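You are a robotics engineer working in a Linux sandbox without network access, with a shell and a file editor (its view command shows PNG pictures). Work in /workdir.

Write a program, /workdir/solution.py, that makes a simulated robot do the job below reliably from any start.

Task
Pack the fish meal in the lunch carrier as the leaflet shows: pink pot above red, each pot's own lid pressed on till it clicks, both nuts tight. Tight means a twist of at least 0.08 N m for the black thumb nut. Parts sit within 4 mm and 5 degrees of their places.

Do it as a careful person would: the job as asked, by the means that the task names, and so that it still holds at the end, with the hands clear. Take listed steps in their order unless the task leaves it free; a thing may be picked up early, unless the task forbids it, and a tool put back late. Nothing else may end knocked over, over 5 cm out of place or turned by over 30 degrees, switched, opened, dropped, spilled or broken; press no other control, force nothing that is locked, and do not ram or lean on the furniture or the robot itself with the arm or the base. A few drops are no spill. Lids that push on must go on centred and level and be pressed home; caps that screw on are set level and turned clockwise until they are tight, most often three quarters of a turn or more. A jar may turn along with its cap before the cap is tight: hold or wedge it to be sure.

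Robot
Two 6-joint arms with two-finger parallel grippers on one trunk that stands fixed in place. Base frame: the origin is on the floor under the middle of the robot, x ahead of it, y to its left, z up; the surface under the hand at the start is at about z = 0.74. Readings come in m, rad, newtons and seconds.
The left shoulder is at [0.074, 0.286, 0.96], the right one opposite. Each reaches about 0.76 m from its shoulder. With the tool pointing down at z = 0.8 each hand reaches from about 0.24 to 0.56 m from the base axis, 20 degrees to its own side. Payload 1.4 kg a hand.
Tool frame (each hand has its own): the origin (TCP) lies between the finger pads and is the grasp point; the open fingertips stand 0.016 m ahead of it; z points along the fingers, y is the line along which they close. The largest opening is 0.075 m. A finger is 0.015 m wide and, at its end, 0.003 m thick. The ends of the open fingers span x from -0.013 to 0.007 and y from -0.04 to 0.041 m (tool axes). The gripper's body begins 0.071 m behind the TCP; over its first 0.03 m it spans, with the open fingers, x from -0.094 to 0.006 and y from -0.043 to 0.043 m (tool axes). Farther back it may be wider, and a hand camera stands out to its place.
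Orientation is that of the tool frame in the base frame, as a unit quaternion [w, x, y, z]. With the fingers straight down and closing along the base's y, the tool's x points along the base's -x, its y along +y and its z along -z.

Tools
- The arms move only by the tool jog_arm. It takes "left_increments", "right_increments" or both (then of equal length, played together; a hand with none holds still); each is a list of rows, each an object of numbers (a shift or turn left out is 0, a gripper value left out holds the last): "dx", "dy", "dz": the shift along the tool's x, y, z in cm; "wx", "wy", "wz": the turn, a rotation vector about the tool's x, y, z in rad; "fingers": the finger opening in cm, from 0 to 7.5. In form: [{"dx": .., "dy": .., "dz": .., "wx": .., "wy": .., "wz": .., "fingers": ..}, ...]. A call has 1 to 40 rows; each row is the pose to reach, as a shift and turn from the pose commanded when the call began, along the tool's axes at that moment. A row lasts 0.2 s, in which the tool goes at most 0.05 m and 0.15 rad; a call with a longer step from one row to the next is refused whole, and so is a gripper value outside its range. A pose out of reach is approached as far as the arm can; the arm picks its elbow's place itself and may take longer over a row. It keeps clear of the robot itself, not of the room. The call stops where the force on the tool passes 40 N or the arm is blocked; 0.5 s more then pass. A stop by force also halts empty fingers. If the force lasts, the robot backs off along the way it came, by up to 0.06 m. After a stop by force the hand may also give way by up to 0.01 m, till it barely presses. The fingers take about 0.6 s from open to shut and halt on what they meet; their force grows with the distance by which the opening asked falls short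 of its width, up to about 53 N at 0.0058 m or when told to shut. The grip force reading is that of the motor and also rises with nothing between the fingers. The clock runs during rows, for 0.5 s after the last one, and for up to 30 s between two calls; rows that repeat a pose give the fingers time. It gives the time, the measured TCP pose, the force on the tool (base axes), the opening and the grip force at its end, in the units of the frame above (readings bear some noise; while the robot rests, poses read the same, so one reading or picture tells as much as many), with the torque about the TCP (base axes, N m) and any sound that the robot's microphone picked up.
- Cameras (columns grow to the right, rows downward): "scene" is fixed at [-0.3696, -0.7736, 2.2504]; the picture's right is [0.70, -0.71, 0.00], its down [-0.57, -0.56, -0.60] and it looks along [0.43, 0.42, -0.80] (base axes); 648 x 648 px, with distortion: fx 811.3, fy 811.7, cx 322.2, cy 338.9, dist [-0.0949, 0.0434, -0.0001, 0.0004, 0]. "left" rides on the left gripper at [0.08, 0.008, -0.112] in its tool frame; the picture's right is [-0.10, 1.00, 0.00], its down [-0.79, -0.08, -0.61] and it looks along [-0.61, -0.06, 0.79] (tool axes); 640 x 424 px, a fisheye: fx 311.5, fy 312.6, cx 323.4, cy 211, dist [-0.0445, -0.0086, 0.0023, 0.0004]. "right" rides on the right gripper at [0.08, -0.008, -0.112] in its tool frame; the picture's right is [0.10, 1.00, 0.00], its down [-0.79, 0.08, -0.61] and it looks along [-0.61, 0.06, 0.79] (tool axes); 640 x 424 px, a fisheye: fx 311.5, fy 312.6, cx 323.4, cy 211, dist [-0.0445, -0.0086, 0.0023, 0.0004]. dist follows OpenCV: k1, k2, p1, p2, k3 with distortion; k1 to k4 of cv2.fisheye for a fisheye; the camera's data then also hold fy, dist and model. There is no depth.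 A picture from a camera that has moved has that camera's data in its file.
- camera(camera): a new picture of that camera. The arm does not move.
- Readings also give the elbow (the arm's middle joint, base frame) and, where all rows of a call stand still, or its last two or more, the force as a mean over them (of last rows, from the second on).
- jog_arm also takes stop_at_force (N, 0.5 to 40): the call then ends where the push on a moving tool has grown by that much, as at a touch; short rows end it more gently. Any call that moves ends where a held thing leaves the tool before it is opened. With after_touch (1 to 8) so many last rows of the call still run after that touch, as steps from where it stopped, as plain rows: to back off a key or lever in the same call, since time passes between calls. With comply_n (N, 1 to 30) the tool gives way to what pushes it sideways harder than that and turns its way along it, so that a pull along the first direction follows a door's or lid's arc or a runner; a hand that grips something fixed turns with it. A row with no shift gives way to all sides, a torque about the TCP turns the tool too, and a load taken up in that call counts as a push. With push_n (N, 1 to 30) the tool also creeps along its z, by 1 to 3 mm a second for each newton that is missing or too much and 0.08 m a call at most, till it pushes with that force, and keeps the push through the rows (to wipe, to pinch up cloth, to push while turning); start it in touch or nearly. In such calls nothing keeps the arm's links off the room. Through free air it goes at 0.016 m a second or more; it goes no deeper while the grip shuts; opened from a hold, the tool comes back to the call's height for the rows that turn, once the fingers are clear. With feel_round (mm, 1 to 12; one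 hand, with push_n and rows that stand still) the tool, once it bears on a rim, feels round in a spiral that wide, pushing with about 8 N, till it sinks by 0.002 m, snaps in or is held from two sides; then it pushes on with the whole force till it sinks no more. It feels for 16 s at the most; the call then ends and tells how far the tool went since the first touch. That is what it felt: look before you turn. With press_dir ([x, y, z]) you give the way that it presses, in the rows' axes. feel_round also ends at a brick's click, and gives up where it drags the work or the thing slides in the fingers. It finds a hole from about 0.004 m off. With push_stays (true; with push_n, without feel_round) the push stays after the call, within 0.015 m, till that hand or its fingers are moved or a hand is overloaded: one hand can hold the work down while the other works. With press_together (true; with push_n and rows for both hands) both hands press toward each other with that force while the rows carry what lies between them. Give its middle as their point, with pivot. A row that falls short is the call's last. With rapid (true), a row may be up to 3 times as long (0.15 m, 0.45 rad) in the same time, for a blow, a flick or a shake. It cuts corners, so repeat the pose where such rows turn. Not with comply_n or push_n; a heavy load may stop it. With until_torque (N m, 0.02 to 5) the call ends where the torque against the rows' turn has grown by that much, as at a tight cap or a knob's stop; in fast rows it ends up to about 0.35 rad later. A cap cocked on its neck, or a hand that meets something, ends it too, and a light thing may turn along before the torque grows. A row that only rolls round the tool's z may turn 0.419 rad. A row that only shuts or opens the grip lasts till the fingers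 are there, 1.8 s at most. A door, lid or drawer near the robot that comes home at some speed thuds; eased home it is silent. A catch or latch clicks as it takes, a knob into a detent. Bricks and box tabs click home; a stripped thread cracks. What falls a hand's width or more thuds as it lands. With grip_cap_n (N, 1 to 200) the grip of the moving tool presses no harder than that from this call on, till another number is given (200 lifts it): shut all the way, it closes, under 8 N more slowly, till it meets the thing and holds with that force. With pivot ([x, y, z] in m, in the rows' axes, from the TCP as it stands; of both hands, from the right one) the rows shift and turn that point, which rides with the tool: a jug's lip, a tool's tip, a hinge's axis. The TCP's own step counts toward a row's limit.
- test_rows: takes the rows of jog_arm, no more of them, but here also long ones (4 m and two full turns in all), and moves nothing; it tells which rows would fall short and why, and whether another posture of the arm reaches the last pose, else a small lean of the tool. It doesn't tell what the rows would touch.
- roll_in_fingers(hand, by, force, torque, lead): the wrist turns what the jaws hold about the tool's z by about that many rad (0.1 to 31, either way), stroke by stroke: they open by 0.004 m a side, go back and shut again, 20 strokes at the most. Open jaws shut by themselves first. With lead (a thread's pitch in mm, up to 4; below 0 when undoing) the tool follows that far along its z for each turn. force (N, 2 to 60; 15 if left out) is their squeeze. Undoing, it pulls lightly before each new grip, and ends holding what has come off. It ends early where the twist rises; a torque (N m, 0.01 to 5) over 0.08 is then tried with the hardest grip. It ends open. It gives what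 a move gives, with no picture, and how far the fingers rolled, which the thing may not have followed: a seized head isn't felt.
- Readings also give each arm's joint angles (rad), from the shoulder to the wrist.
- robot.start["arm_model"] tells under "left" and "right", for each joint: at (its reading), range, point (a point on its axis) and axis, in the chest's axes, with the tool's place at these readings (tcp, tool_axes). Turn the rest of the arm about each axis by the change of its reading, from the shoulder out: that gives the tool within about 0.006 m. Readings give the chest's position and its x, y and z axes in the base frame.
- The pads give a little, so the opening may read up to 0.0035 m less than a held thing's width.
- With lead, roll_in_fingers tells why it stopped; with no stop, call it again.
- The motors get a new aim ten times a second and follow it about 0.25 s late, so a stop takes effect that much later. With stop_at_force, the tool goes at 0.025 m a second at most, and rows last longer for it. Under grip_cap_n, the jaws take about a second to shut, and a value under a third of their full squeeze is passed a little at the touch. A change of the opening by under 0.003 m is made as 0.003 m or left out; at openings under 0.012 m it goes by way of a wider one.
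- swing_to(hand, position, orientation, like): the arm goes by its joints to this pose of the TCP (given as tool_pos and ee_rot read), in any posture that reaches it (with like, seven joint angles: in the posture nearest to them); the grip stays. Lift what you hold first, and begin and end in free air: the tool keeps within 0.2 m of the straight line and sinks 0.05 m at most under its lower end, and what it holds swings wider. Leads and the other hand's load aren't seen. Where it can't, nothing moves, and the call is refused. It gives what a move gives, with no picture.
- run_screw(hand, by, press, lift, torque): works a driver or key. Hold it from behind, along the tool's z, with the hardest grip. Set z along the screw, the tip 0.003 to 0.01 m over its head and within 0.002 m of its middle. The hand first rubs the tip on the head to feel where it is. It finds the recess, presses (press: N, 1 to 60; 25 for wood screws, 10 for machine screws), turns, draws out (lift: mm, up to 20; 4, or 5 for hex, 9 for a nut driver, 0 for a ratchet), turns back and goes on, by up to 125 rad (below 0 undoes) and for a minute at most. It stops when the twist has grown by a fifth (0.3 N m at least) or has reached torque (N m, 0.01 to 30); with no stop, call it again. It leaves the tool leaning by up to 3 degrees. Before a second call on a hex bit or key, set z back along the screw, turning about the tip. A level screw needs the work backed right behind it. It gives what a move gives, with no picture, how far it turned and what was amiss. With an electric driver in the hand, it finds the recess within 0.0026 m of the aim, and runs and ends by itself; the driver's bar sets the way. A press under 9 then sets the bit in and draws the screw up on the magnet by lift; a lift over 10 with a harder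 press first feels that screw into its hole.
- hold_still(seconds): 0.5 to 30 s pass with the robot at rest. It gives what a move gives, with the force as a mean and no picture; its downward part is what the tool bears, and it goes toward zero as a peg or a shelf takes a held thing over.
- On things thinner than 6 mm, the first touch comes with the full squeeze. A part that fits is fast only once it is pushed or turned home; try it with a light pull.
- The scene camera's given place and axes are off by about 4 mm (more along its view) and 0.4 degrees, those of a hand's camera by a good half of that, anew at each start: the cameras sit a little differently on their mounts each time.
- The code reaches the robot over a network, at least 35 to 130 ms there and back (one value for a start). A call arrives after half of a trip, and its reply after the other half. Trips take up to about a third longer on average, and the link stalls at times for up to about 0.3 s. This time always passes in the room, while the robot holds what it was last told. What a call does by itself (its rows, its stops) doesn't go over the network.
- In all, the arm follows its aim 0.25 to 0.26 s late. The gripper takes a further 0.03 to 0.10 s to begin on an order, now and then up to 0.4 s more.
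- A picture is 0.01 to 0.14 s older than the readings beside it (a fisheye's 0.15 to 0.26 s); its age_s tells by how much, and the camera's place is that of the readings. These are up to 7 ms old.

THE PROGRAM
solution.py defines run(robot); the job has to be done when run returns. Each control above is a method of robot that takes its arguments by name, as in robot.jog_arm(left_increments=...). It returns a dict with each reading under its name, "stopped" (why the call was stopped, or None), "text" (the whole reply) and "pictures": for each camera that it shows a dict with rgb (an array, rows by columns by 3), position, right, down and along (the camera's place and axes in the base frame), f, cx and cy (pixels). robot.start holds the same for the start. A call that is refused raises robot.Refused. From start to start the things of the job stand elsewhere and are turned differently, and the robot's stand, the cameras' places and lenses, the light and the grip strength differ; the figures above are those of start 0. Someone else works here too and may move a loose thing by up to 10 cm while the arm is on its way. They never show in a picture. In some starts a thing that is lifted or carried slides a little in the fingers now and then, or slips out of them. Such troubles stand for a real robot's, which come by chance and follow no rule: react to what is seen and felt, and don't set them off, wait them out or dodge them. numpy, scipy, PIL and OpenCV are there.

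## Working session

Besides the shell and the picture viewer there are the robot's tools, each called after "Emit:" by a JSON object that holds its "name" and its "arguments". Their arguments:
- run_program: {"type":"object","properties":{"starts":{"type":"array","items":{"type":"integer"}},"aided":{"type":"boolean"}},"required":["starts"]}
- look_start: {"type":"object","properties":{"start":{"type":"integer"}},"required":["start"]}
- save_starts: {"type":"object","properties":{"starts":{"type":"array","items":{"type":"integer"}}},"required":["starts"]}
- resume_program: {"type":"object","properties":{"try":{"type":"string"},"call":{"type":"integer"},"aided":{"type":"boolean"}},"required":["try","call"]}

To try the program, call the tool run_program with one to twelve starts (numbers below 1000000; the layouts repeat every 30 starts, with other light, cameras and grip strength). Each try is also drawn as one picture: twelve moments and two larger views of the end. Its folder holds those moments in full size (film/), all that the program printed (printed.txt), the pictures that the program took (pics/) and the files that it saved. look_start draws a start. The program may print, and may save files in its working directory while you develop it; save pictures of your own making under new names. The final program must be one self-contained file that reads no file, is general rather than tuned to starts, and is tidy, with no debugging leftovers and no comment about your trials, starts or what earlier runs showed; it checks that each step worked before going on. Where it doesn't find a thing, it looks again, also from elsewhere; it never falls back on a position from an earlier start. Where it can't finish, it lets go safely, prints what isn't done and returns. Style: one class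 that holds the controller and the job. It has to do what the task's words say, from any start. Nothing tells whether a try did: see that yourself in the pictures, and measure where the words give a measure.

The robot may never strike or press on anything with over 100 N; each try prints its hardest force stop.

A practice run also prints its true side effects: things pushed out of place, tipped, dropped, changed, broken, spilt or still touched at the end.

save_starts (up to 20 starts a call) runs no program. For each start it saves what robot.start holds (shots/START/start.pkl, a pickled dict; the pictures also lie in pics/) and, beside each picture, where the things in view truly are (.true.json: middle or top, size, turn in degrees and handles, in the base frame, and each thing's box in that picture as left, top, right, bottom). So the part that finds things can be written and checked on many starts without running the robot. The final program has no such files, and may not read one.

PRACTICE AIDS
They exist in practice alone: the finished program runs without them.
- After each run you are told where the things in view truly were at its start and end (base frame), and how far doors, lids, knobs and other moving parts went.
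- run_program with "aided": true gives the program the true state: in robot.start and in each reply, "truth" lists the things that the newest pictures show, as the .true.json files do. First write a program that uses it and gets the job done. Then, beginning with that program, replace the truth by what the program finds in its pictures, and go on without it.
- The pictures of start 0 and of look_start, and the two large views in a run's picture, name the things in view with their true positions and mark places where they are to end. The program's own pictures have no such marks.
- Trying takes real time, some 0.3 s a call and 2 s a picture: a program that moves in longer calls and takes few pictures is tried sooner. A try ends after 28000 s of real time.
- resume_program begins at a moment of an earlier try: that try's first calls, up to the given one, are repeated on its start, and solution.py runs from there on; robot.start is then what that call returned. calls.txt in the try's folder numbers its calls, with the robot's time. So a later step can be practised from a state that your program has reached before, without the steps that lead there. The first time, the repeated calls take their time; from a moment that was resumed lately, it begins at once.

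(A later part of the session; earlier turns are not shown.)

```bash
cd /workdir && sed -n 351,700p parts/f_job.py
```

```text
        if self.look(arm, thing) < FAINT:
            thing.pose = pose
        self.set_fingers(arm, 0, how.squeeze)
        if not self.holds(arm, thing):
            raise RuntimeError(f"the fingers missed the {thing.name}")
        arm.held, arm.grip, arm.grasp = thing, grip, inverse(self.tool(arm)) @ thing.pose
        if not self.in_carrier(thing):
            thing.home = upright(thing.pose[:3, 3], yaw_of(thing.pose))
        arm.load = thing.shape.weight, arm.grasp[:3, 3]
        self.move(arm, shift(z=0.02) @ arm.aim, shift(z=0.02) @ arm.aim, step=0.008)
        if not self.holds(arm, thing) or self.look(arm) < FAINT:
            raise RuntimeError(f"the {thing.name} is not in the fingers as it should be")

    def over(self, arm, seat, height):
        """The tool's pose that has the held part at a height over its seat."""
        return shift(z=height) @ seat_pose(seat) @ inverse(arm.grasp)

    def set_down(self, arm, seat):
        self.travel(arm, self.over(arm, seat, 0.02))
        self.look(arm)
        self.home_in(arm, self.over(arm, seat, 0.01), 1.5 * MM)
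        self.steer(arm, self.over(arm, seat, -0.009), 0.004)
        thing = self.let_go(arm)
        thing.pose = upright([*thing.pose[:2, 3], seat.offset[2, 3]], yaw_of(thing.pose))
        self.confirm(arm, thing)

    def insert(self, arm, seat):
        """Lines the held part up over its seat by sight, lowers it and sees that it went in. Further tries aim
        nearer and farther, as the camera is least sure of distance."""
        thing, how = arm.held, HANDLING[arm.held.kind]
        entry = seat.mouth - how.entry
        if self.in_carrier(thing):
            self.steer(arm, shift(z=entry + how.hover - height_over(thing, seat)) @ arm.aim, 0.01)
            self.look(arm)
        self.travel(arm, self.over(arm, seat, entry + how.hover))
        self.confirm(arm, seat.base)
        for farther in np.array([0, 0, -1.7, 1.7, -3.2, 3.2]) * MM:
            mark = shifted_seat(seat, farther * np.cross(arm.aim[:3, 1], UP))
            for gap in (0.012, 0.007, 0.004, 0.004, 0.004, 0.004):
                if side_miss(thing, mark) > 1.5 * MM:
                    self.home_in(arm, self.over(arm, mark, max(height_over(thing, mark), entry + gap)), MM)
                self.steer(arm, self.over(arm, mark, entry + gap), 0.01)
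                self.home_in(arm, self.over(arm, mark, entry + gap), max(0.8 * MM, gap / 8))
                self.confirm(arm, seat.base)
                if gap < 0.005 and side_miss(thing, mark) < 0.9 * MM:
                    break
            down = self.over(arm, mark, -0.009)
            if self.steer(arm, shift(z=entry + 0.002) @ down, 0.002):
                self.steer(arm, down, 0.008 if entry > 0.03 else 0.003)
            self.confirm(arm, seat.base)
            if seated(thing, seat, 5 * MM):
                return
            self.steer(arm, self.over(arm, seat, entry + 0.014), 0.01)
            self.confirm(arm, seat.base)
        raise RuntimeError(f"the {thing.name} does not go in")

    def let_go(self, arm):
        """Stops bearing on a part that stands by itself, opens the fingers and lifts them clear of it."""
        thing, how = arm.held, HANDLING[arm.held.kind]
        arm.load = 0.0, PAD
        self.move(arm, shift(z=MM) @ self.tool(arm))
        thing.pose, arm.held = self.tool(arm) @ arm.grasp, None
        self.set_fingers(arm, how.parting)
        self.steer(arm, shift(z=thing.shape.height - how.tips + 0.02) @ arm.aim, 0.008)
        return thing

    def free_seats(self, arm, thing):
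        """Flat, empty places within easy reach."""
        spots, others = [], [other for other in self.things if other is not thing]
        for x, y in product(np.arange(0.32, 0.5, 0.015), SIDE[arm.hand] * np.arange(0.04, 0.55, 0.015)):
            pose = upright((x, y, self.floor_at(shift(x, y))), yaw_of(thing.pose))
            depth, reach = depth_in(self.trays, pose), apart(pose, pose_of(shoulder(arm.hand)))
            if depth > -0.08 and abs(depth) > thing.shape.radius + 0.02 and reach < 0.48:
                room = min(room_between(new_thing(thing.kind, pose), other) for other in others)
                if room > 0.015:
                    spots.append((apart(pose, thing.pose) / 10 - min(room, 0.04), pose))
        return [new_seat(None, pose) for _, pose in sorted(spots, key=lambda spot: spot[0])[:12:2]]

    def make_room(self, arm, thing, limit):
        """Moves a part to a better place, or first what stands in its way, if that costs less than a limit."""
        seats = self.free_seats(arm, thing)
        plan = seats and self.plan(arm, thing, seats, self.things)
        alone = seats and self.plan(arm, thing, seats, self.stack)
        if alone and (not plan or plan.cost > max(alone.cost + 2, AWKWARD)):
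            points = hand_points(HANDLING[thing.kind].opening)
            other = min((other for other in self.loose() if other is not thing),
                        key=lambda other: clearance(alone.pose, points, drums_of([other])))
            seats = self.free_seats(arm, other)
            clearing = seats and not other.moved and self.plan(arm, other, seats, self.things)
            if clearing and (not plan or clearing.cost < plan.cost):
                thing, plan = other, clearing
        if not plan or plan.cost > limit:
            return False
        self.pick(arm, thing, plan.grip)
        self.set_down(arm, plan.seat)
        thing.moved = True
        return True

    def recover(self, arm):
        """Frees a hand after a step went wrong: it puts back what it holds, or opens and rises."""
        thing = arm.held
        self.take_over(arm)
        if thing and self.holds(arm, thing):
            self.set_down(arm, new_seat(None, thing.home))
            return
        if thing:
            thing.lost = True
        arm.held, arm.load = None, (0.0, PAD)
        self.set_fingers(arm, min(arm.width + 0.008, 0.075))
        self.move(arm, within_reach(arm, shift(z=0.04) @ arm.aim), step=0.015)

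    def persist(self, step, *arguments):
        """Repeats a step until it gives a result."""
        for attempt in range(ATTEMPTS):
            try:
                result = step(attempt, *arguments)
                if result:
                    return result
            except self.troubles as trouble:
                print(f"Trying again: {trouble}")
                self.free_hand()
        raise RuntimeError("a step keeps going wrong")

    def free_hand(self):
        for _ in range(3):
            try:
                return self.recover(self.active)
            except self.troubles as trouble:
                print(f"While freeing the {self.active.hand} hand: {trouble}")
        raise RuntimeError(f"the {self.active.hand} hand can't be freed")

    def use(self, hand, watch=WATCH):
        """Gives the work to one hand while the other stands by."""
        arm = self.arms[hand]
        self.active = self.other(arm)
        self.stand_by(self.active, watch)
        self.active = arm
        return arm

    def regain(self, hand, attempt, wanted=None):
        """Looks again, with this hand first, while a thing is lost or a wanted part has not been seen."""
        for side in sorted(SIDE, key=lambda side: side != hand):
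            if wanted in missing(self.things) or any(thing.lost for thing in self.things):
                self.find_again(self.use(side), attempt)
        if self.stack and self.stack[0].lost:
            raise RuntimeError("the carrier is not to be found")

    def part(self, kind, colour, hand, attempt, seat=None):
        """The loose part of this sort that is nearest to the hand's shoulder. One that has left the fingers and
        is nowhere on the table is sought at its seat."""
        self.regain(hand, attempt, (kind, colour))
        thing = min((t for t in self.loose() if (t.kind, t.colour) == (kind, colour)), default=None,
                    key=lambda t: t.lost + apart(t.pose, pose_of(shoulder(hand))))
        if thing and thing.lost and seat:
            thing.pose, thing.lost = seat.base.pose @ seat.offset, False
        if not thing or thing.lost:
            raise RuntimeError(f"the {name_of(kind, colour)} is not to be found")
        return thing

    # -------- the steps

    def stand_frame(self, attempt):
        """Stands the frame between the trays, where both hands reach over its rods."""
        frame = self.part("frame", None, "left", attempt)
        others = [thing for thing in self.things if thing is not frame]

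        def crowding(spot):
            room = min(room_between(new_thing("frame", spot), other) for other in others)
            return (10 * max(depth_in(self.trays, spot) + 0.09, 0.025 - room, 0)
                    + apart(spot, shift(CARRIER_X)))

        spot = min((upright((CARRIER_X + x, y, TABLE), CARRIER_YAW)
                    for x, y in product((0, 0.02, 0.04), np.arange(-12, 13) * 0.01)), key=crowding)
        if apart(frame.pose, spot) < 0.02 and abs(wrap(yaw_of(frame.pose) - CARRIER_YAW, np.pi)) < 10 * DEG:
            frame.seat = new_seat(None, frame.pose)
            self.stack.append(frame)
            return frame
        plans = [self.plan(arm, frame, [new_seat(None, spot)], self.things) for arm in self.arms.values()]
        if not any(plans):
            raise RuntimeError("no grip reaches the frame")
        plan = min(filter(None, plans), key=lambda plan: plan.cost)
        arm = self.use(plan.hand)
        self.pick(arm, frame, plan.grip)
        self.set_down(arm, plan.seat)
        self.stand_by(arm)
        return None

    def fit_part(self, attempt, kind, colour, seat):
        hand = HANDLING[kind].hand
        thing = self.part(kind, colour, hand, attempt, seat)
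        arm = self.use(hand, CLOSE_WATCH if "tier" in kind else WATCH)
        plan = self.plan(arm, thing, [seat], self.things)
        if not plan or plan.cost > AWKWARD and not thing.moved:
            if self.make_room(arm, thing, plan.cost - 1 if plan else np.inf):
                return None
        if not plan:
            raise RuntimeError(f"no grip reaches the {thing.name}")
        self.pick(arm, thing, plan.grip)
        self.clicked = False
        self.insert(arm, plan.seat)
        self.let_go(arm)
        self.confirm(arm, thing)
        if not seated(thing, plan.seat):
            raise RuntimeError(f"the {thing.name} does not sit in its place")
        thing.seat = plan.seat
        self.stack.append(thing)
        return thing

    def press_lid(self, attempt, lid):
        """Presses on a lid's middle with the shut fingertips, ever harder, until it clicks. After two tries in
        vain the lid is set on anew."""
        if attempt % 3 == 2 and not self.clicked:
            self.stack.remove(lid)
            seat, lid.seat = lid.seat, None
            self.persist(self.fit_part, lid.kind, lid.colour, seat)
        self.regain("right", attempt)
        arm = self.use("right")
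        axes = (upright(UP, yaw_of(lid.pose)) @ arm.grip)[:3, :3]

        def over(gap):
            return pose_of(lid.pose[:3, 3] + (lid.shape.height + gap) * UP, axes) @ pose_of(-TIPS)

        if apart(arm.aim, lid.pose) > 0.03:
            self.travel(arm, over(0.02))
        self.move(arm, over(0.02))
        self.set_fingers(arm, 0)
        self.confirm(arm, lid)
        self.home_in(arm, over(0.004))
        self.steer(arm, over(-0.005), 0.003)
        for force in range(4, 35, 3):
            arm.load = -force, TIPS
            self.move(arm, arm.aim, arm.aim)
            if self.clicked:
                break
        arm.load = 0.0, PAD
        self.move(arm, over(0), over(0.02), step=0.01)
        return self.clicked

    def plan_strokes(self, nut):
        """The hand, its pitch and the headings of the easiest wide clockwise stroke round a nut."""
        points, options = hand_points(HANDLING["nut"].parting), []
        drums = drums_of([thing for thing in self.things if thing is not nut])
        for arm, pitch in product(self.arms.values(), np.arange(0, 25, 6) * DEG):
            headings = azimuth_of(arm, nut.pose) + np.arange(120, -121, -15) * DEG
            costs = [strain(arm, turning_grip(nut, heading, pitch), 0.03, points, drums) for heading in headings]
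            for first, last in combinations(range(len(headings)), 2):
                if 4 <= last - first <= 8:
                    cost = max(costs[first:last + 1]) + pitch / (12 * DEG) + 0.8 * (first - last)
                    options.append((cost, arm.hand, pitch, headings[first:last + 1]))
        cost, *strokes = min(options, key=lambda option: option[0])
        if cost == np.inf:
            raise RuntimeError("no hand gets round the nut")
        return strokes

    def tighten_nut(self, attempt, nut):
        """Turns a nut down its rod, stroke by stroke, until it holds the wrist back in three strokes running.
        The wrist's lag behind its command measures the twist; two strokes with open fingers tell its zero."""
        self.regain("right", attempt)
        hand, pitch, sweep = self.plan_strokes(nut)
        arm, opening = self.use(hand), HANDLING["nut"].parting
        stages, turns = np.array_split(sweep[1:], len(sweep) // 2), (sweep[0] - sweep[-1]) / (2 * np.pi)

        def swing(headings, height=0.0):
            self.move(arm, *[turning_grip(nut, heading, pitch, height) for heading in headings])
            return arm.sent - arm.q

        self.travel(arm, turning_grip(nut, sweep[0], pitch, 0.03))
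        self.set_fingers(arm, opening)
        self.confirm(arm, nut)
        self.home_in(arm, turning_grip(nut, sweep[0], pitch, 0.016), MM)
        self.steer(arm, turning_grip(nut, sweep[0], pitch), 0.005)
        lags, firm = [], 0
        for _ in range(2):
            lags += [swing(stage) for stage in stages]
            arm.trim = (np.mean(lags, axis=0) + swing(sweep[::-1])) / 2
        for stroke in range(int(10 / turns)):
            if stroke % 3 == 0 or firm:
                self.confirm(arm, nut)
                swing(sweep[:1])
            self.set_fingers(arm, 0, 16)
            if not self.holds(arm, nut):
                raise RuntimeError("the fingers missed the nut")
            for stage in stages:
                lags.append(swing(stage, -0.002 * (stroke < 3)))
                twist = (np.median(lags, axis=0) - lags[-1])[5] * JOINT_STIFFNESS[5] * SIDE[hand]
                if twist > TIGHT_TWIST:
                    break
            firm = firm + 1 if twist > TIGHT_TWIST else 0
            self.set_fingers(arm, opening)
            if firm == 3:
                self.steer(arm, shift(z=0.03) @ arm.aim, 0.008)
                return True
            nut.seat.offset[2, 3] = max(nut.seat.offset[2, 3] - turns * THREAD, TIGHT_NUT)
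            nut.pose[2, 3] = seat_pose(nut.seat)[2, 3]
            swing(sweep[sweep >= stage[-1]][::-1])
        raise RuntimeError("the nut does not get tight")

    def add(self, kind, colour, seat, fasten=None):
        thing = self.persist(self.fit_part, kind, colour, seat)
        if fasten:
            self.persist(fasten, thing)
        self.undone.remove(thing.name)
        return thing

    def pack(self):
        """The leaflet's steps, in its order."""
        frame = self.persist(self.stand_frame)
        self.undone.remove("frame")
        self.add("rice tier", None, rod_seat(frame, FIRST_TIER))
        # Each pair of pots is laid out from here, so the second stands over the first: pink over red.
        corner = pose_of(shoulder("right"))
        for level, colours in ((1, ("yellow", "red")), (2, ("green", "pink"))):
            tier = self.add("cup tier", None, rod_seat(frame, FIRST_TIER + level * TIER_STEP))
            rings = [new_seat(tier, shift(0, y, NEST), 0.007) for y in (RING_Y, -RING_Y)]
            rings.sort(key=lambda ring: -apart(seat_pose(ring), corner))
            pots = [self.add("pot", colour, ring) for colour, ring in zip(colours, rings)]
            for pot in pots[::-1]:
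                self.add("lid", pot.colour, new_seat(pot, shift(z=0.026), 0.006), self.press_lid)
        self.add("cover", None, new_seat(tier, shift(z=TIER_STEP), NEST))
        self.add("handle", None, rod_seat(frame, HANDLE_LEVEL))
        for x in (ROD_X, -ROD_X):
            self.add("nut", "black", rod_seat(frame, LOOSE_NUT, x), self.tighten_nut)

    def work(self):
        try:
            self.persist(self.explore)
            self.pack()
        except self.troubles as trouble:
            print(f"Stopped: {trouble}")
        for arm in self.arms.values():
            try:
                self.travel(arm, lookout(arm, LOOKOUTS[0]))
            except self.troubles as trouble:
                print(f"The {arm.hand} hand stays where it is: {trouble}")
        print(f"Not done: {', '.join(self.undone)}" if self.undone else "The lunch carrier is packed.")


def run(robot):
    LunchPacker(robot).work()
```

```bash
cd /workdir && cat devrun.py && cat mock.py && cat lv.sh
```

```text
"""dev wrapper: logs, checkpoints, resume"""
import sys,os,time,pickle,shutil,resource,traceback
import packer as P
from packer import *
cv2.setNumThreads(1)
np.set_printoptions(precision=1,suppress=True,linewidth=200)
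KIND={'carrier frame':'frame','rice tier':'rice tier','cup tier':'cup tier','round carrier cover':'cover','carrier handle':'handle','black thumb nut':'black nut'}
class Halt(Exception): pass
class Dev(LunchPacker):
    SKIP=('fails','robot','troubles','f','log','shots','replay','stop_at','t0')
    def __init__(s,robot,stop_at=None,resume=None):
        super().__init__(robot); shutil.copy(P.__file__,'packer_used.py')
        s.f=open('live.txt','w'); s.log=open('log.pkl','wb'); s.n=0; s.t=0; s.npic=0; s.results=[]; s.replay=0; s.stop_at=stop_at; s.t0=time.time(); s.truth={}; s.shots=[]; s.last={}
        P.print=s.say
        if resume:
            s.__dict__.update(resume); s.replay=len(s.results); s.npic=0; s.undone=[f"{c} {k}" if c else k for k,c in PARTS]; s.note(robot.start)
            for t in s.things: t.shape=SHAPES[t.kind]
        s.k=0
    def say(s,*a):
        m=f'[{s.n} {s.t:.0f}s] '+' '.join(map(str,a)); s.f.write(m+'\n'); s.f.flush()
        if not m.split('] ',1)[1].startswith((' ','STEP')): print(m)
        if 'Trying again' in m:
            s.fails+=1
            if s.fails>=s.maxfails: raise Halt
    fails=0; maxfails=7
    def state(s): return pickle.dumps({k:v for k,v in s.__dict__.items() if k not in s.SKIP})
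    def rec(s,kind,**k): pickle.dump(dict(kind=kind,n=s.n,t=s.t,**k),s.log); s.log.flush()
    def call(s,control,**k):
        if os.path.exists('/workdir/tmp/stop') or os.path.exists('stop'): raise Halt
        try: r=super().call(control,**k)
        except s.robot.Refused as e:
            s.say('REFUSED',control,e); raise
        s.n+=1; s.t=r.get('t',s.t)
        if 'left_tool_pos' in r: s.last={a:b for a,b in r.items() if a not in('pictures','truth','text')}
        extra=[l for l in r['text'].split('\n') if l and not l.startswith(('t:','left_','right_','chest','left joints','right joints','taken'))]
        if control=='camera': s.truth=r.get('truth',[]); s.npic+=1; extra=[]
        if (r.get('stopped') or extra) and not(control=='test_rows' and 'every row is' in r['text']): s.say(' *',control,r.get('stopped'),str(extra)[:260])
        s.rec('call',control=control,args={a:(b if not a.endswith('increments') else (len(b),b[-1])) for a,b in k.items()},reply=s.last,extra=extra,
              arms={h:(a.q,a.sent,a.aim,a.trim,a.load[0],a.width) for h,a in s.arms.items()})
        return r
    def shoot(s,arm):
        r=super().shoot(arm); s.shots.append((arm.hand,s.npic,{k:v for k,v in r[0].items() if k!='rgb'},r[1],r[2],s.truth)); s.rec('shot',shot=s.shots[-1]); return r
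    def true(s,thing,T):
        c=[t for t in T if KIND.get(t['name'],t['name']).replace('dip ','') in(thing.name,thing.kind)]
        return min(c,key=lambda t:np.linalg.norm(np.array(t['centre'])-thing.pose[:3,3])) if c else None
    def look(s,arm,target=None):
        st=s.state(); s.shots=[]; t0=time.time(); ti=target and s.things.index(target)
        if target and target.seat: s.restack()
        b=target and target.pose.copy(); g=arm.held and arm.grasp.copy()
        r=super().look(arm,target); m=f'  look {arm.hand[0]} #{s.shots[0][1]} {target.name if target else "-"} sup {r:.2f}'
        if target: m+=f' moved {(target.pose-b)[:3,3]*1e3} {wrap(yaw_of(target.pose)-yaw_of(b))/DEG:.1f} z {target.pose[2,3]*1e3:.1f} tilt {tilt_of(target.pose)/DEG:.1f}'
        if arm.held:
            m+=f' | held {support([arm.held],s.lastviews,s.things):.2f} {(arm.grasp-g)[:3,3]*1e3} {rotvec(arm.grasp@inverse(g))/DEG} tilt {tilt_of(arm.held.pose)/DEG:.1f}'
            if s.seat: m+=f' miss {(arm.held.pose-seat_pose(s.seat))[:3,3]*1e3} side {side_miss(arm.held,s.seat)*1e3:.1f}'
        T=[t for sh in s.shots for t in sh[5]]
        if T and target:
            a=s.true(target,T); h=arm.held and s.true(arm.held,T); mid=lambda t:apply(t.pose,[0,0,t.shape.height/2])
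            if a: m+=f' || T {(mid(target)-a["centre"])*1e3} tilt {a["tilt"]}'
            if a and h: m+=f' rel {(mid(arm.held)-h["centre"]-mid(target)+a["centre"])*1e3} htilt {h["tilt"]}'
        s.say(m,f'({time.time()-t0:.0f}s)'); s.rec('look',state=st,hand=arm.hand,target=ti,shots=s.shots,after=s.state(),support=r); s.lastviews=None; return r
    seat=None; lastviews=None; SKIP=SKIP+('lastviews',)
    def view(s,arm,shot=None):
        v=super().view(arm,shot)
        if shot is None: s.lastviews=(s.lastviews or [])+[v]
        return v
    def insert(s,arm,seat):
        s.seat=seat
        try: super().insert(arm,seat)
        finally: s.seat=None
    def plan(s,arm,thing,seats,obs):
        p=super().plan(arm,thing,seats,obs); hd=lambda T:np.arctan2(-T[0,1],T[1,1])/DEG
        s.say(' plan',thing.name,arm.hand,np.round(thing.pose[:2,3]*1e3),'' if seats[0].base else 'FETCH',p and 'cost %.1f pitch %.0f hd %.0f -> %.0f'%(p.cost,np.arcsin(p.pose[2,0])/-DEG,hd(p.pose),hd(p.end))); return p
    def home_in(s,arm,pose,*a):
        n=s.n; r=super().home_in(arm,pose,*a); s.say(f'  home {s.n-n} calls {(s.tool(arm)-pose)[:3,3]*1e3} {rotvec(s.tool(arm)@inverse(pose))/DEG} trim {arm.trim*1e3}'); return r
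    def steer(s,arm,goal,step):
        n=s.n; r=super().steer(arm,goal,step); s.say(f'  steer {s.n-n} calls {r} {(s.tool(arm)-goal)[:3,3]*1e3} {rotvec(s.tool(arm)@inverse(goal))/DEG} F {np.array(s.last[arm.hand+"_ft_force"])}'); return r
    def set_fingers(s,arm,o,squeeze=200):
        super().set_fingers(arm,o,squeeze)
        if o==0: s.say(f'  grip {arm.width*1e3:.1f} force {s.last[arm.hand+"_grasp_force"]}')
    def persist(s,step,*a):
        s.k+=1
        if s.k<=s.replay: return s.results[s.k-1]
        name=step.__name__+' '+' '.join(str(getattr(x,'name',x)) for x in a[:2] if x)
        s.say(f'STEP {s.k} {name} real {time.time()-s.t0:.0f}'); s.rec('step',k=s.k,state=s.state(),name=name)
        if s.stop_at and s.k>=s.stop_at: raise Halt
        r=super().persist(step,*a); s.results.append(r)
        if s.k==1: s.say(' fix',{h:np.r_[x.fix[:6]/DEG,x.fix[6:9]*1e3] for h,x in s.arms.items()},'things',len(s.things))
        return r
def auto(robot,runs):
    for run in runs:
        last=None
        for r in records(run):
            if r['kind']=='call': last=r
            if r['kind']=='step' and last and abs(last['t']-robot.start['t'])<.3 and np.linalg.norm(np.subtract(last['reply']['right_tool_pos']+last['reply']['left_tool_pos'],list(robot.start['right_tool_pos'])+list(robot.start['left_tool_pos'])))<.002:
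                print('resume',run,r['k'],r['name']); return pickle.loads(r['state'])
    raise SystemExit('no checkpoint at t=%s'%robot.start['t'])
def steps(run): print(run,[(r['k'],r['n'],round(r['t']),r['name']) for r in records(run) if r['kind']=='step'])
def main(robot,cls=Dev,**k):
    d=cls(robot,**k)
    try: d.work()
    except Halt: d.say('HALT')
    except Exception: d.say('CRASH',traceback.format_exc())
    d.rec('step',k=99,state=d.state(),name='end')
    d.say(f'real {time.time()-d.t0:.0f} cpu {time.process_time():.0f} mem {resource.getrusage(0).ru_maxrss//1024}')
def records(run):
    f=open(f'/workdir/runs/{run}/log.pkl','rb')
    while True:
        try: yield pickle.load(f)
        except Exception: return
def checkpoint(run,k):
    r=[r for r in records(run) if r['kind']=='step' and r['k']==k][0]; return pickle.loads(r['state'])
"""kinematic mock: checks planner and flow on the true layouts (dev)"""
import sys,time,pickle,vis
from dv import *
import packer as P
class Robot:
    class Refused(Exception): pass
    def __init__(s,start):
        s.start=pickle.load(open(f'shots/{start}/start.pkl','rb')); s.cmd={h:pose_of(s.start[h+'_tool_pos'],Rotation.from_quat(np.roll(s.start[h+'_ee_rot'],-1)).as_matrix()) for h in SIDE}; s.w={h:.075 for h in SIDE}; s.t=0; s.n=0; s.path=[]
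    def rep(s,text=''):
        r={'stopped':None,'text':text}; s.n+=1
        for h in SIDE: r[h+'_tool_pos']=s.cmd[h][:3,3]; r[h+'_ee_rot']=np.roll(Rotation.from_matrix(s.cmd[h][:3,:3]).as_quat(),1); r[h+'_gripper_width']=s.w[h]
        return r
    def swing_to(s,hand,position,orientation): s.cmd[hand]=pose_of(position,Rotation.from_quat(np.roll(orientation,-1)).as_matrix()); return s.rep()
    def test_rows(s,**k):
        assert len(list(k.values())[0])<=40; return {'text':'every row is in reach'}
    def jog_arm(s,grip_cap_n=None,**k):
        (key,rows),=k.items(); h=key.split('_')[0]; assert 0<len(rows)<=40; o=last=s.cmd[h]
        for r in rows:
            p=o@pose_of([r[a]/100 for a in('dx','dy','dz')],Rotation.from_rotvec([r[a] for a in('wx','wy','wz')]).as_matrix())
            assert np.linalg.norm(p[:3,3]-last[:3,3])<.05 and np.linalg.norm(rotvec(p@inverse(last)))<.15,'long row'
            last=p; s.path.append((h,p))
            if 'fingers' in r: s.w[h]=max(r['fingers']/100,s.expect)
        s.cmd[h]=last; s.t+=.2*len(rows)+.6; return s.rep('snap' if s.snap else '')
    expect=0; snap=False
P.JOINT_STIFFNESS[:]=1e9
class M(LunchPacker):
    def explore(s,attempt):
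        for h in SIDE: s.survey(s.use(h),0)
        s.things=[from_truth(t) for t in vis.truth(s.st) if known(t)]
        y=[t for t in s.things if t.kind=='frame'][0].pose[1,3]
        s.trays=TR.get(s.st) or [np.float32([[.24,y+k*.16],[.58,y+k*.16],[.58,y+k*.45],[.24,y+k*.45]]) for k in(1,-1)]
        return True
    def shoot(s,arm): return None
    def look(s,arm,target=None):
        s.looks+=1
        if arm.held: arm.held.pose=s.tool(arm)@arm.grasp
        if s.stack: s.restack()
        s.snaps.append((arm.hand,s.tool(arm),arm.width,pickle.dumps([(t.kind,t.pose) for t in s.things]),arm.held and arm.held.kind,target and target.kind,len(s.stack)))
        return 1
    def set_fingers(s,arm,o,squeeze=200):
        s.robot.expect=0
        if o==0 and s.tgt: s.robot.expect=HANDLING[s.tgt.kind].width
        super().set_fingers(arm,o,squeeze)
    def pick(s,arm,thing,grip):
        s.tgt=thing; super().pick(arm,thing,grip); s.tgt=None
    def press_lid(s,a,lid):
        s.robot.snap=True; r=super().press_lid(a,lid); s.robot.snap=False; return r
    def tighten_nut(s,a,nut):
        s.tgt=nut
        try: super().tighten_nut(a,nut)
        except RuntimeError as e:
            if 'tight' not in str(e): raise
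        s.move(s.active,shift(z=.035)@s.active.aim); s.tgt=None; return True
    def plan_strokes(s,nut):
        r=super().plan_strokes(nut); a=s.arms[r[0]]; D=drums_of([t for t in s.things if t is not nut]); PP=[turning_grip(nut,h,r[1]) for h in r[2]]
        print('  strokes',np.round(nut.pose[:2,3],2),r[0],round(r[1]/DEG),np.round(r[2][[0,-1]]/DEG),'room %.0f slack %.2f'%(1e3*min(clearance(p,hand_points(.033),D) for p in PP),min(slack(a,shift(z=.03)@p) for p in PP))); return r
    def insert(s,arm,seat):
        super().insert(arm,seat); s.move(arm,s.over(arm,seat,0))
    def let_go(s,arm):
        if arm.held.kind=='frame' or not s.inserting: s.move(arm,shift(z=.008)@arm.aim)
        return super().let_go(arm)
    inserting=True; tgt=None; looks=0
    def set_down(s,arm,seat):
        s.inserting=False; super().set_down(arm,seat); s.inserting=True
    def plan(s,arm,thing,seats,obs):
        t0=time.time(); p=super().plan(arm,thing,seats,obs); how=HANDLING[thing.kind]
        if p:
            D=np.r_[drums_of([t for t in obs if t is not thing]),rims_of(s.trays)]; g=seat_pose(p.seat)@p.grip; hd=lambda T:np.arctan2(-T[0,1],T[1,1])/DEG
            msg='cost %.1f pitch %3.0f hd %4.0f -> %4.0f  room %.0f %.0f slack %.2f %.2f'%(p.cost,np.arcsin(p.pose[2,0])/-DEG,hd(p.pose),hd(g),clearance(p.pose,hand_points(how.opening),D)*1e3,clearance(g,hand_points(how.parting),D)*1e3,slack(arm,p.pose),slack(arm,g))
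        else: msg='none'
        if VERB or thing.kind=='nut' and (not p or p.cost>3): print('  %-11s %5s'%(thing.name,arm.hand),np.round(thing.pose[:2,3],2),'' if seats[0].base or thing.kind=='frame' else 'FETCH',msg,'%.1fs'%(time.time()-t0))
        return p
    def travel(s,arm,goal):
        n=len(s.robot.path); super().travel(arm,goal); pts=hand_points(arm.width)
        if arm.held: pts=np.r_[pts,apply(arm.grasp,foot_points(arm.held))]
        D=drums_of([t for t in s.things if t is not arm.held]); c=[clearance(p,pts,D) for h,p in s.robot.path[n:]]; sl=min(slack(arm,p) for h,p in s.robot.path[n:]); o=min(np.linalg.norm(p[:3,3]-s.robot.cmd[s.other(arm).hand][:3,3]) for h,p in s.robot.path[n:])
        if min(c)<.005 and s.things or sl<.05 or o<.18: print('   travel',arm.hand,arm.held and arm.held.name,'room %.0f at %d/%d slack %.2f other %.2f'%(min(c)*1e3,np.argmin(c),len(c),sl,o),np.round(goal[:3,3],2))
try: TR=pickle.load(open('tmp/trays.pkl','rb'))
except: TR={}
VERB=len(sys.argv)==2
if __name__=='__main__':
  for st in map(int,sys.argv[1:]):
    t0=time.time(); r=Robot(st); m=M(r); m.st=st; m.snaps=[]; print('start',st); m.work(); print('  calls',r.n,'sim',round(r.t),'looks',m.looks,'cpu',round(time.time()-t0))
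    if VERB: pickle.dump(m.snaps,open('tmp/snaps.pkl','wb'))
# lv.sh run from to : compact live log
awk -v a=$2 -v b=$3 '{n=substr($1,2)+0} n>=a&&n<=b' runs/$1/live.txt | sed -E 's/ \([0-9]+s\)$//; s/ trim .*//; s/ [0-9]+s\]/]/; s/ +/ /g; s/\[ /[/g' | grep -E "${4:-.}"
```

```bash
cd /workdir && (python3 mock.py 0 1 2 3 4 5 6 7 8 9 > tmp/m1.txt 2>&1 & python3 mock.py 10 11 12 13 14 15 16 17 18 19 > tmp/m2.txt 2>&1; wait); cat tmp/m1.txt tmp/m2.txt | cut -c1-250
```

```text
start 0
  strokes [0.29 0.05] left 18 [ -2. -92.] room 9 slack 0.46
  strokes [ 0.39 -0.05] left 24 [-17. -77.] room 7 slack 0.43
The lunch carrier is packed.
  calls 1289 sim 1886 looks 196 cpu 18
start 1
   travel right None room 20 at 0/9 slack 0.04 other 0.33 [ 0.32 -0.32  0.98]
  black nut   right [ 0.31 -0.29]  cost 5.3 pitch  15 hd   -4 ->   93  room 4 8 slack 0.51 0.45 0.7s
  black nut   right [ 0.31 -0.29] FETCH cost 3.8 pitch   9 hd   -4 ->    6  room 6 20 slack 0.62 0.95 1.2s
  black nut   right [ 0.31 -0.29] FETCH cost 3.8 pitch   9 hd   -4 ->    6  room 6 20 slack 0.62 0.95 1.0s
  black nut   right [ 0.33 -0.4 ]  cost 6.3 pitch  21 hd  -68 ->  113  room 10 13 slack 0.65 0.43 1.0s
  black nut   right [ 0.33 -0.4 ] FETCH cost 5.7 pitch  15 hd  -68 ->   -8  room 9 20 slack 0.72 0.83 1.9s
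  black nut   right [ 0.33 -0.4 ] FETCH cost 5.7 pitch  15 hd  -68 ->   -8  room 9 20 slack 0.72 0.83 1.6s
  strokes [0.29 0.05] left 18 [ -2. -92.] room 9 slack 0.46
  strokes [ 0.39 -0.05] left 24 [-17. -77.] room 7 slack 0.43
The lunch carrier is packed.
  calls 1343 sim 1951 looks 208 cpu 25
start 2
  strokes [0.29 0.05] left 18 [ -2. -92.] room 9 slack 0.46
  black nut   right [ 0.63 -0.4 ]  cost 8.7 pitch  33 hd  -62 ->   93  room 3 13 slack 0.41 0.61 0.4s
  black nut   right [ 0.63 -0.4 ] FETCH cost 8.4 pitch  33 hd  -62 ->  -22  room 3 20 slack 0.41 1.09 0.5s
  black nut   right [ 0.63 -0.4 ] FETCH cost 8.4 pitch  33 hd  -62 ->  -22  room 3 20 slack 0.41 1.09 0.5s
  strokes [ 0.39 -0.05] left 24 [-17. -77.] room 7 slack 0.43
The lunch carrier is packed.
  calls 1336 sim 1948 looks 208 cpu 18
start 3
  strokes [ 0.39 -0.05] left 24 [-17. -77.] room 7 slack 0.43
  strokes [0.29 0.05] left 18 [ -2. -92.] room 9 slack 0.46
The lunch carrier is packed.
  calls 1343 sim 1957 looks 208 cpu 22
start 4
  strokes [0.29 0.05] left 18 [ -2. -92.] room 9 slack 0.46
  black nut   right [ 0.4  -0.43]  cost 3.4 pitch  15 hd   -0 ->   -7  room 14 9 slack 1.05 0.44 1.2s
  strokes [ 0.39 -0.05] left 24 [-17. -77.] room 7 slack 0.43
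The lunch carrier is packed.
  calls 1343 sim 1958 looks 208 cpu 23
start 5
  black nut   right [ 0.22 -0.28]  cost 9.9 pitch  -9 hd    3 ->  -57  room 4 11 slack 0.60 0.23 0.8s
  black nut   right [ 0.22 -0.28] FETCH cost 6.8 pitch  -9 hd    3 ->   13  room 4 20 slack 0.60 0.83 1.7s
  black nut   right [ 0.22 -0.28] FETCH cost 6.8 pitch  -9 hd    3 ->   13  room 4 20 slack 0.60 0.83 1.4s
  black nut   right [ 0.22 -0.36]  cost 8.4 pitch  15 hd  -80 ->  103  room 10 11 slack 0.27 0.39 0.8s
  black nut   right [ 0.22 -0.36] FETCH cost 6.7 pitch -15 hd    0 ->  -10  room 4 20 slack 0.73 0.71 1.4s
  black nut   right [ 0.22 -0.36] FETCH cost 6.7 pitch -15 hd    0 ->  -10  room 4 20 slack 0.73 0.71 1.2s
  strokes [0.29 0.05] left 18 [ -2. -92.] room 9 slack 0.46
  strokes [ 0.39 -0.05] left 24 [-17. -77.] room 7 slack 0.43
The lunch carrier is packed.
  calls 1343 sim 1939 looks 208 cpu 27
start 6
  black nut   right [ 0.39 -0.28]  cost 5.5 pitch  21 hd   -0 ->  113  room 4 10 slack 0.73 0.45 1.3s
  black nut   right [ 0.39 -0.28] FETCH cost 4.8 pitch  15 hd   -0 ->   -0  room 3 20 slack 0.86 1.04 2.8s
  black nut   right [ 0.39 -0.28] FETCH cost 4.8 pitch  15 hd   -0 ->   -0  room 3 20 slack 0.86 1.04 2.4s
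  strokes [0.29 0.05] left 18 [ -2. -92.] room 9 slack 0.46
  strokes [ 0.39 -0.05] left 24 [-17. -77.] room 7 slack 0.43
The lunch carrier is packed.
  calls 1316 sim 1929 looks 202 cpu 26
start 7
  black nut   right [ 0.38 -0.45]  cost 3.3 pitch  27 hd  -95 ->   93  room 10 12 slack 0.74 0.53 1.5s
  strokes [ 0.39 -0.05] left 24 [-17. -77.] room 7 slack 0.43
  strokes [0.29 0.05] left 18 [ -2. -92.] room 9 slack 0.46
The lunch carrier is packed.
  calls 1317 sim 1934 looks 202 cpu 23
start 8
   travel right None room 20 at 0/9 slack 0.04 other 0.32 [ 0.32 -0.32  0.98]
  strokes [ 0.39 -0.05] left 24 [-17. -77.] room 7 slack 0.43
  strokes [0.29 0.05] left 18 [ -2. -92.] room 9 slack 0.46
The lunch carrier is packed.
  calls 1341 sim 1955 looks 208 cpu 24
start 9
  black nut   right [ 0.21 -0.15]  none 0.4s
  black nut   right [ 0.21 -0.15] FETCH cost 17.8 pitch  -9 hd    0 ->   30  room 3 20 slack 0.71 0.71 1.0s
  black nut   right [ 0.21 -0.15] FETCH cost 17.8 pitch  -9 hd    0 ->   30  room 3 20 slack 0.71 0.71 1.0s
  strokes [0.29 0.12] left 18 [ -8. -83.] room 10 slack 0.46
  black nut   right [ 0.54 -0.14]  cost 3.2 pitch  33 hd    5 ->   93  room 9 13 slack 1.28 0.63 0.9s
  strokes [0.39 0.02] left 18 [-11. -86.] room 6 slack 0.32
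The lunch carrier is packed.
  calls 1352 sim 1924 looks 200 cpu 22
start 10
   travel right None room 20 at 0/15 slack 0.05 other 0.37 [ 0.32 -0.32  0.98]
  strokes [ 0.39 -0.04] left 18 [-16. -76.] room 8 slack 0.26
  strokes [0.29 0.06] left 18 [ -1. -91.] room 9 slack 0.46
The lunch carrier is packed.
  calls 1319 sim 1927 looks 202 cpu 18
start 11
  black nut   right [ 0.27 -0.48]  cost 8.5 pitch  15 hd  -55 ->  -17  room 5 11 slack 0.65 0.47 1.0s
  black nut   right [ 0.27 -0.48] FETCH cost 7.4 pitch  -9 hd    5 ->  -35  room 3 20 slack 0.87 0.72 1.6s
  black nut   right [ 0.27 -0.48] FETCH cost 7.4 pitch  -9 hd    5 ->  -35  room 3 20 slack 0.87 0.72 1.6s
  strokes [ 0.39 -0.11] right 6 [ -0. -60.] room 7 slack 0.17
  strokes [ 0.29 -0.01] left 18 [ -8. -83.] room 10 slack 0.41
The lunch carrier is packed.
  calls 1357 sim 1939 looks 204 cpu 21
start 12
  black nut   right [ 0.2  -0.25]  cost 17.2 pitch  -9 hd   43 ->  -57  room 3 11 slack 0.50 0.23 0.5s
  black nut   right [ 0.2  -0.25] FETCH cost 14.1 pitch  -9 hd   43 ->   13  room 3 20 slack 0.50 0.79 1.0s
  black nut   right [ 0.2  -0.25] FETCH cost 14.1 pitch  -9 hd   43 ->   13  room 3 20 slack 0.50 0.79 0.8s
  black nut   right [ 0.26 -0.37]  cost 3.8 pitch -15 hd   -0 ->  173  room 12 12 slack 0.86 0.23 1.1s
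  strokes [0.29 0.05] left 18 [ -2. -92.] room 9 slack 0.46
  strokes [ 0.39 -0.05] left 24 [-17. -77.] room 7 slack 0.43
The lunch carrier is packed.
  calls 1318 sim 1916 looks 202 cpu 19
start 13
  black nut   right [ 0.24 -0.35]  cost 3.1 pitch  21 hd  -97 ->  113  room 15 10 slack 0.36 0.45 1.2s
  strokes [0.29 0.05] left 18 [ -2. -92.] room 9 slack 0.46
  strokes [ 0.39 -0.05] left 24 [-17. -77.] room 7 slack 0.43
The lunch carrier is packed.
  calls 1288 sim 1881 looks 196 cpu 18
start 14
  black nut   right [ 0.26 -0.5 ]  cost 3.8 pitch  33 hd  -89 ->   -7  room 9 13 slack 0.47 0.48 1.3s
  strokes [0.29 0.05] left 18 [ -2. -92.] room 9 slack 0.46
  strokes [ 0.39 -0.05] left 24 [-17. -77.] room 7 slack 0.43
The lunch carrier is packed.
  calls 1293 sim 1904 looks 196 cpu 18
start 15
  black nut   right [ 0.3  -0.35]  cost 4.3 pitch  27 hd  -98 ->   93  room 8 12 slack 0.38 0.53 1.4s
  strokes [ 0.39 -0.04] left 18 [-16. -76.] room 8 slack 0.26
  strokes [0.29 0.06] left 18 [ -1. -91.] room 9 slack 0.46
The lunch carrier is packed.
  calls 1292 sim 1899 looks 196 cpu 19
start 16
  black nut   right [ 0.25 -0.39]  cost 8.1 pitch  21 hd  -68 ->  113  room 8 13 slack 0.33 0.43 1.0s
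  black nut   right [ 0.25 -0.39] FETCH cost 7.3 pitch  15 hd  -68 ->  -28  room 7 14 slack 0.40 0.83 2.0s
  black nut   right [ 0.25 -0.39] FETCH cost 7.3 pitch  15 hd  -68 ->  -28  room 7 14 slack 0.40 0.83 1.4s
  strokes [0.29 0.05] left 18 [ -2. -92.] room 9 slack 0.46
  black nut   right [ 0.3  -0.39]  cost 3.7 pitch  27 hd  -92 ->   93  room 9 12 slack 0.59 0.53 1.3s
  strokes [ 0.39 -0.05] left 24 [-17. -77.] room 7 slack 0.43
The lunch carrier is packed.
  calls 1294 sim 1902 looks 196 cpu 23
start 17
  strokes [ 0.39 -0.05] left 24 [-17. -77.] room 7 slack 0.43
  strokes [0.29 0.05] left 18 [ -2. -92.] room 9 slack 0.46
The lunch carrier is packed.
  calls 1336 sim 1930 looks 208 cpu 25
start 18
  black nut   right [ 0.26 -0.25]  cost 6.9 pitch  21 hd  102 ->   93  room 5 10 slack 0.40 0.40 1.3s
  strokes [0.39 0.02] left 18 [-11. -86.] room 6 slack 0.32
  strokes [0.29 0.12] left 18 [ -8. -83.] room 10 slack 0.46
The lunch carrier is packed.
  calls 1352 sim 1927 looks 200 cpu 25
start 19
  strokes [ 0.39 -0.05] left 24 [-17. -77.] room 7 slack 0.43
  strokes [0.29 0.05] left 18 [ -2. -92.] room 9 slack 0.46
The lunch carrier is packed.
  calls 1318 sim 1920 looks 202 cpu 24
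```

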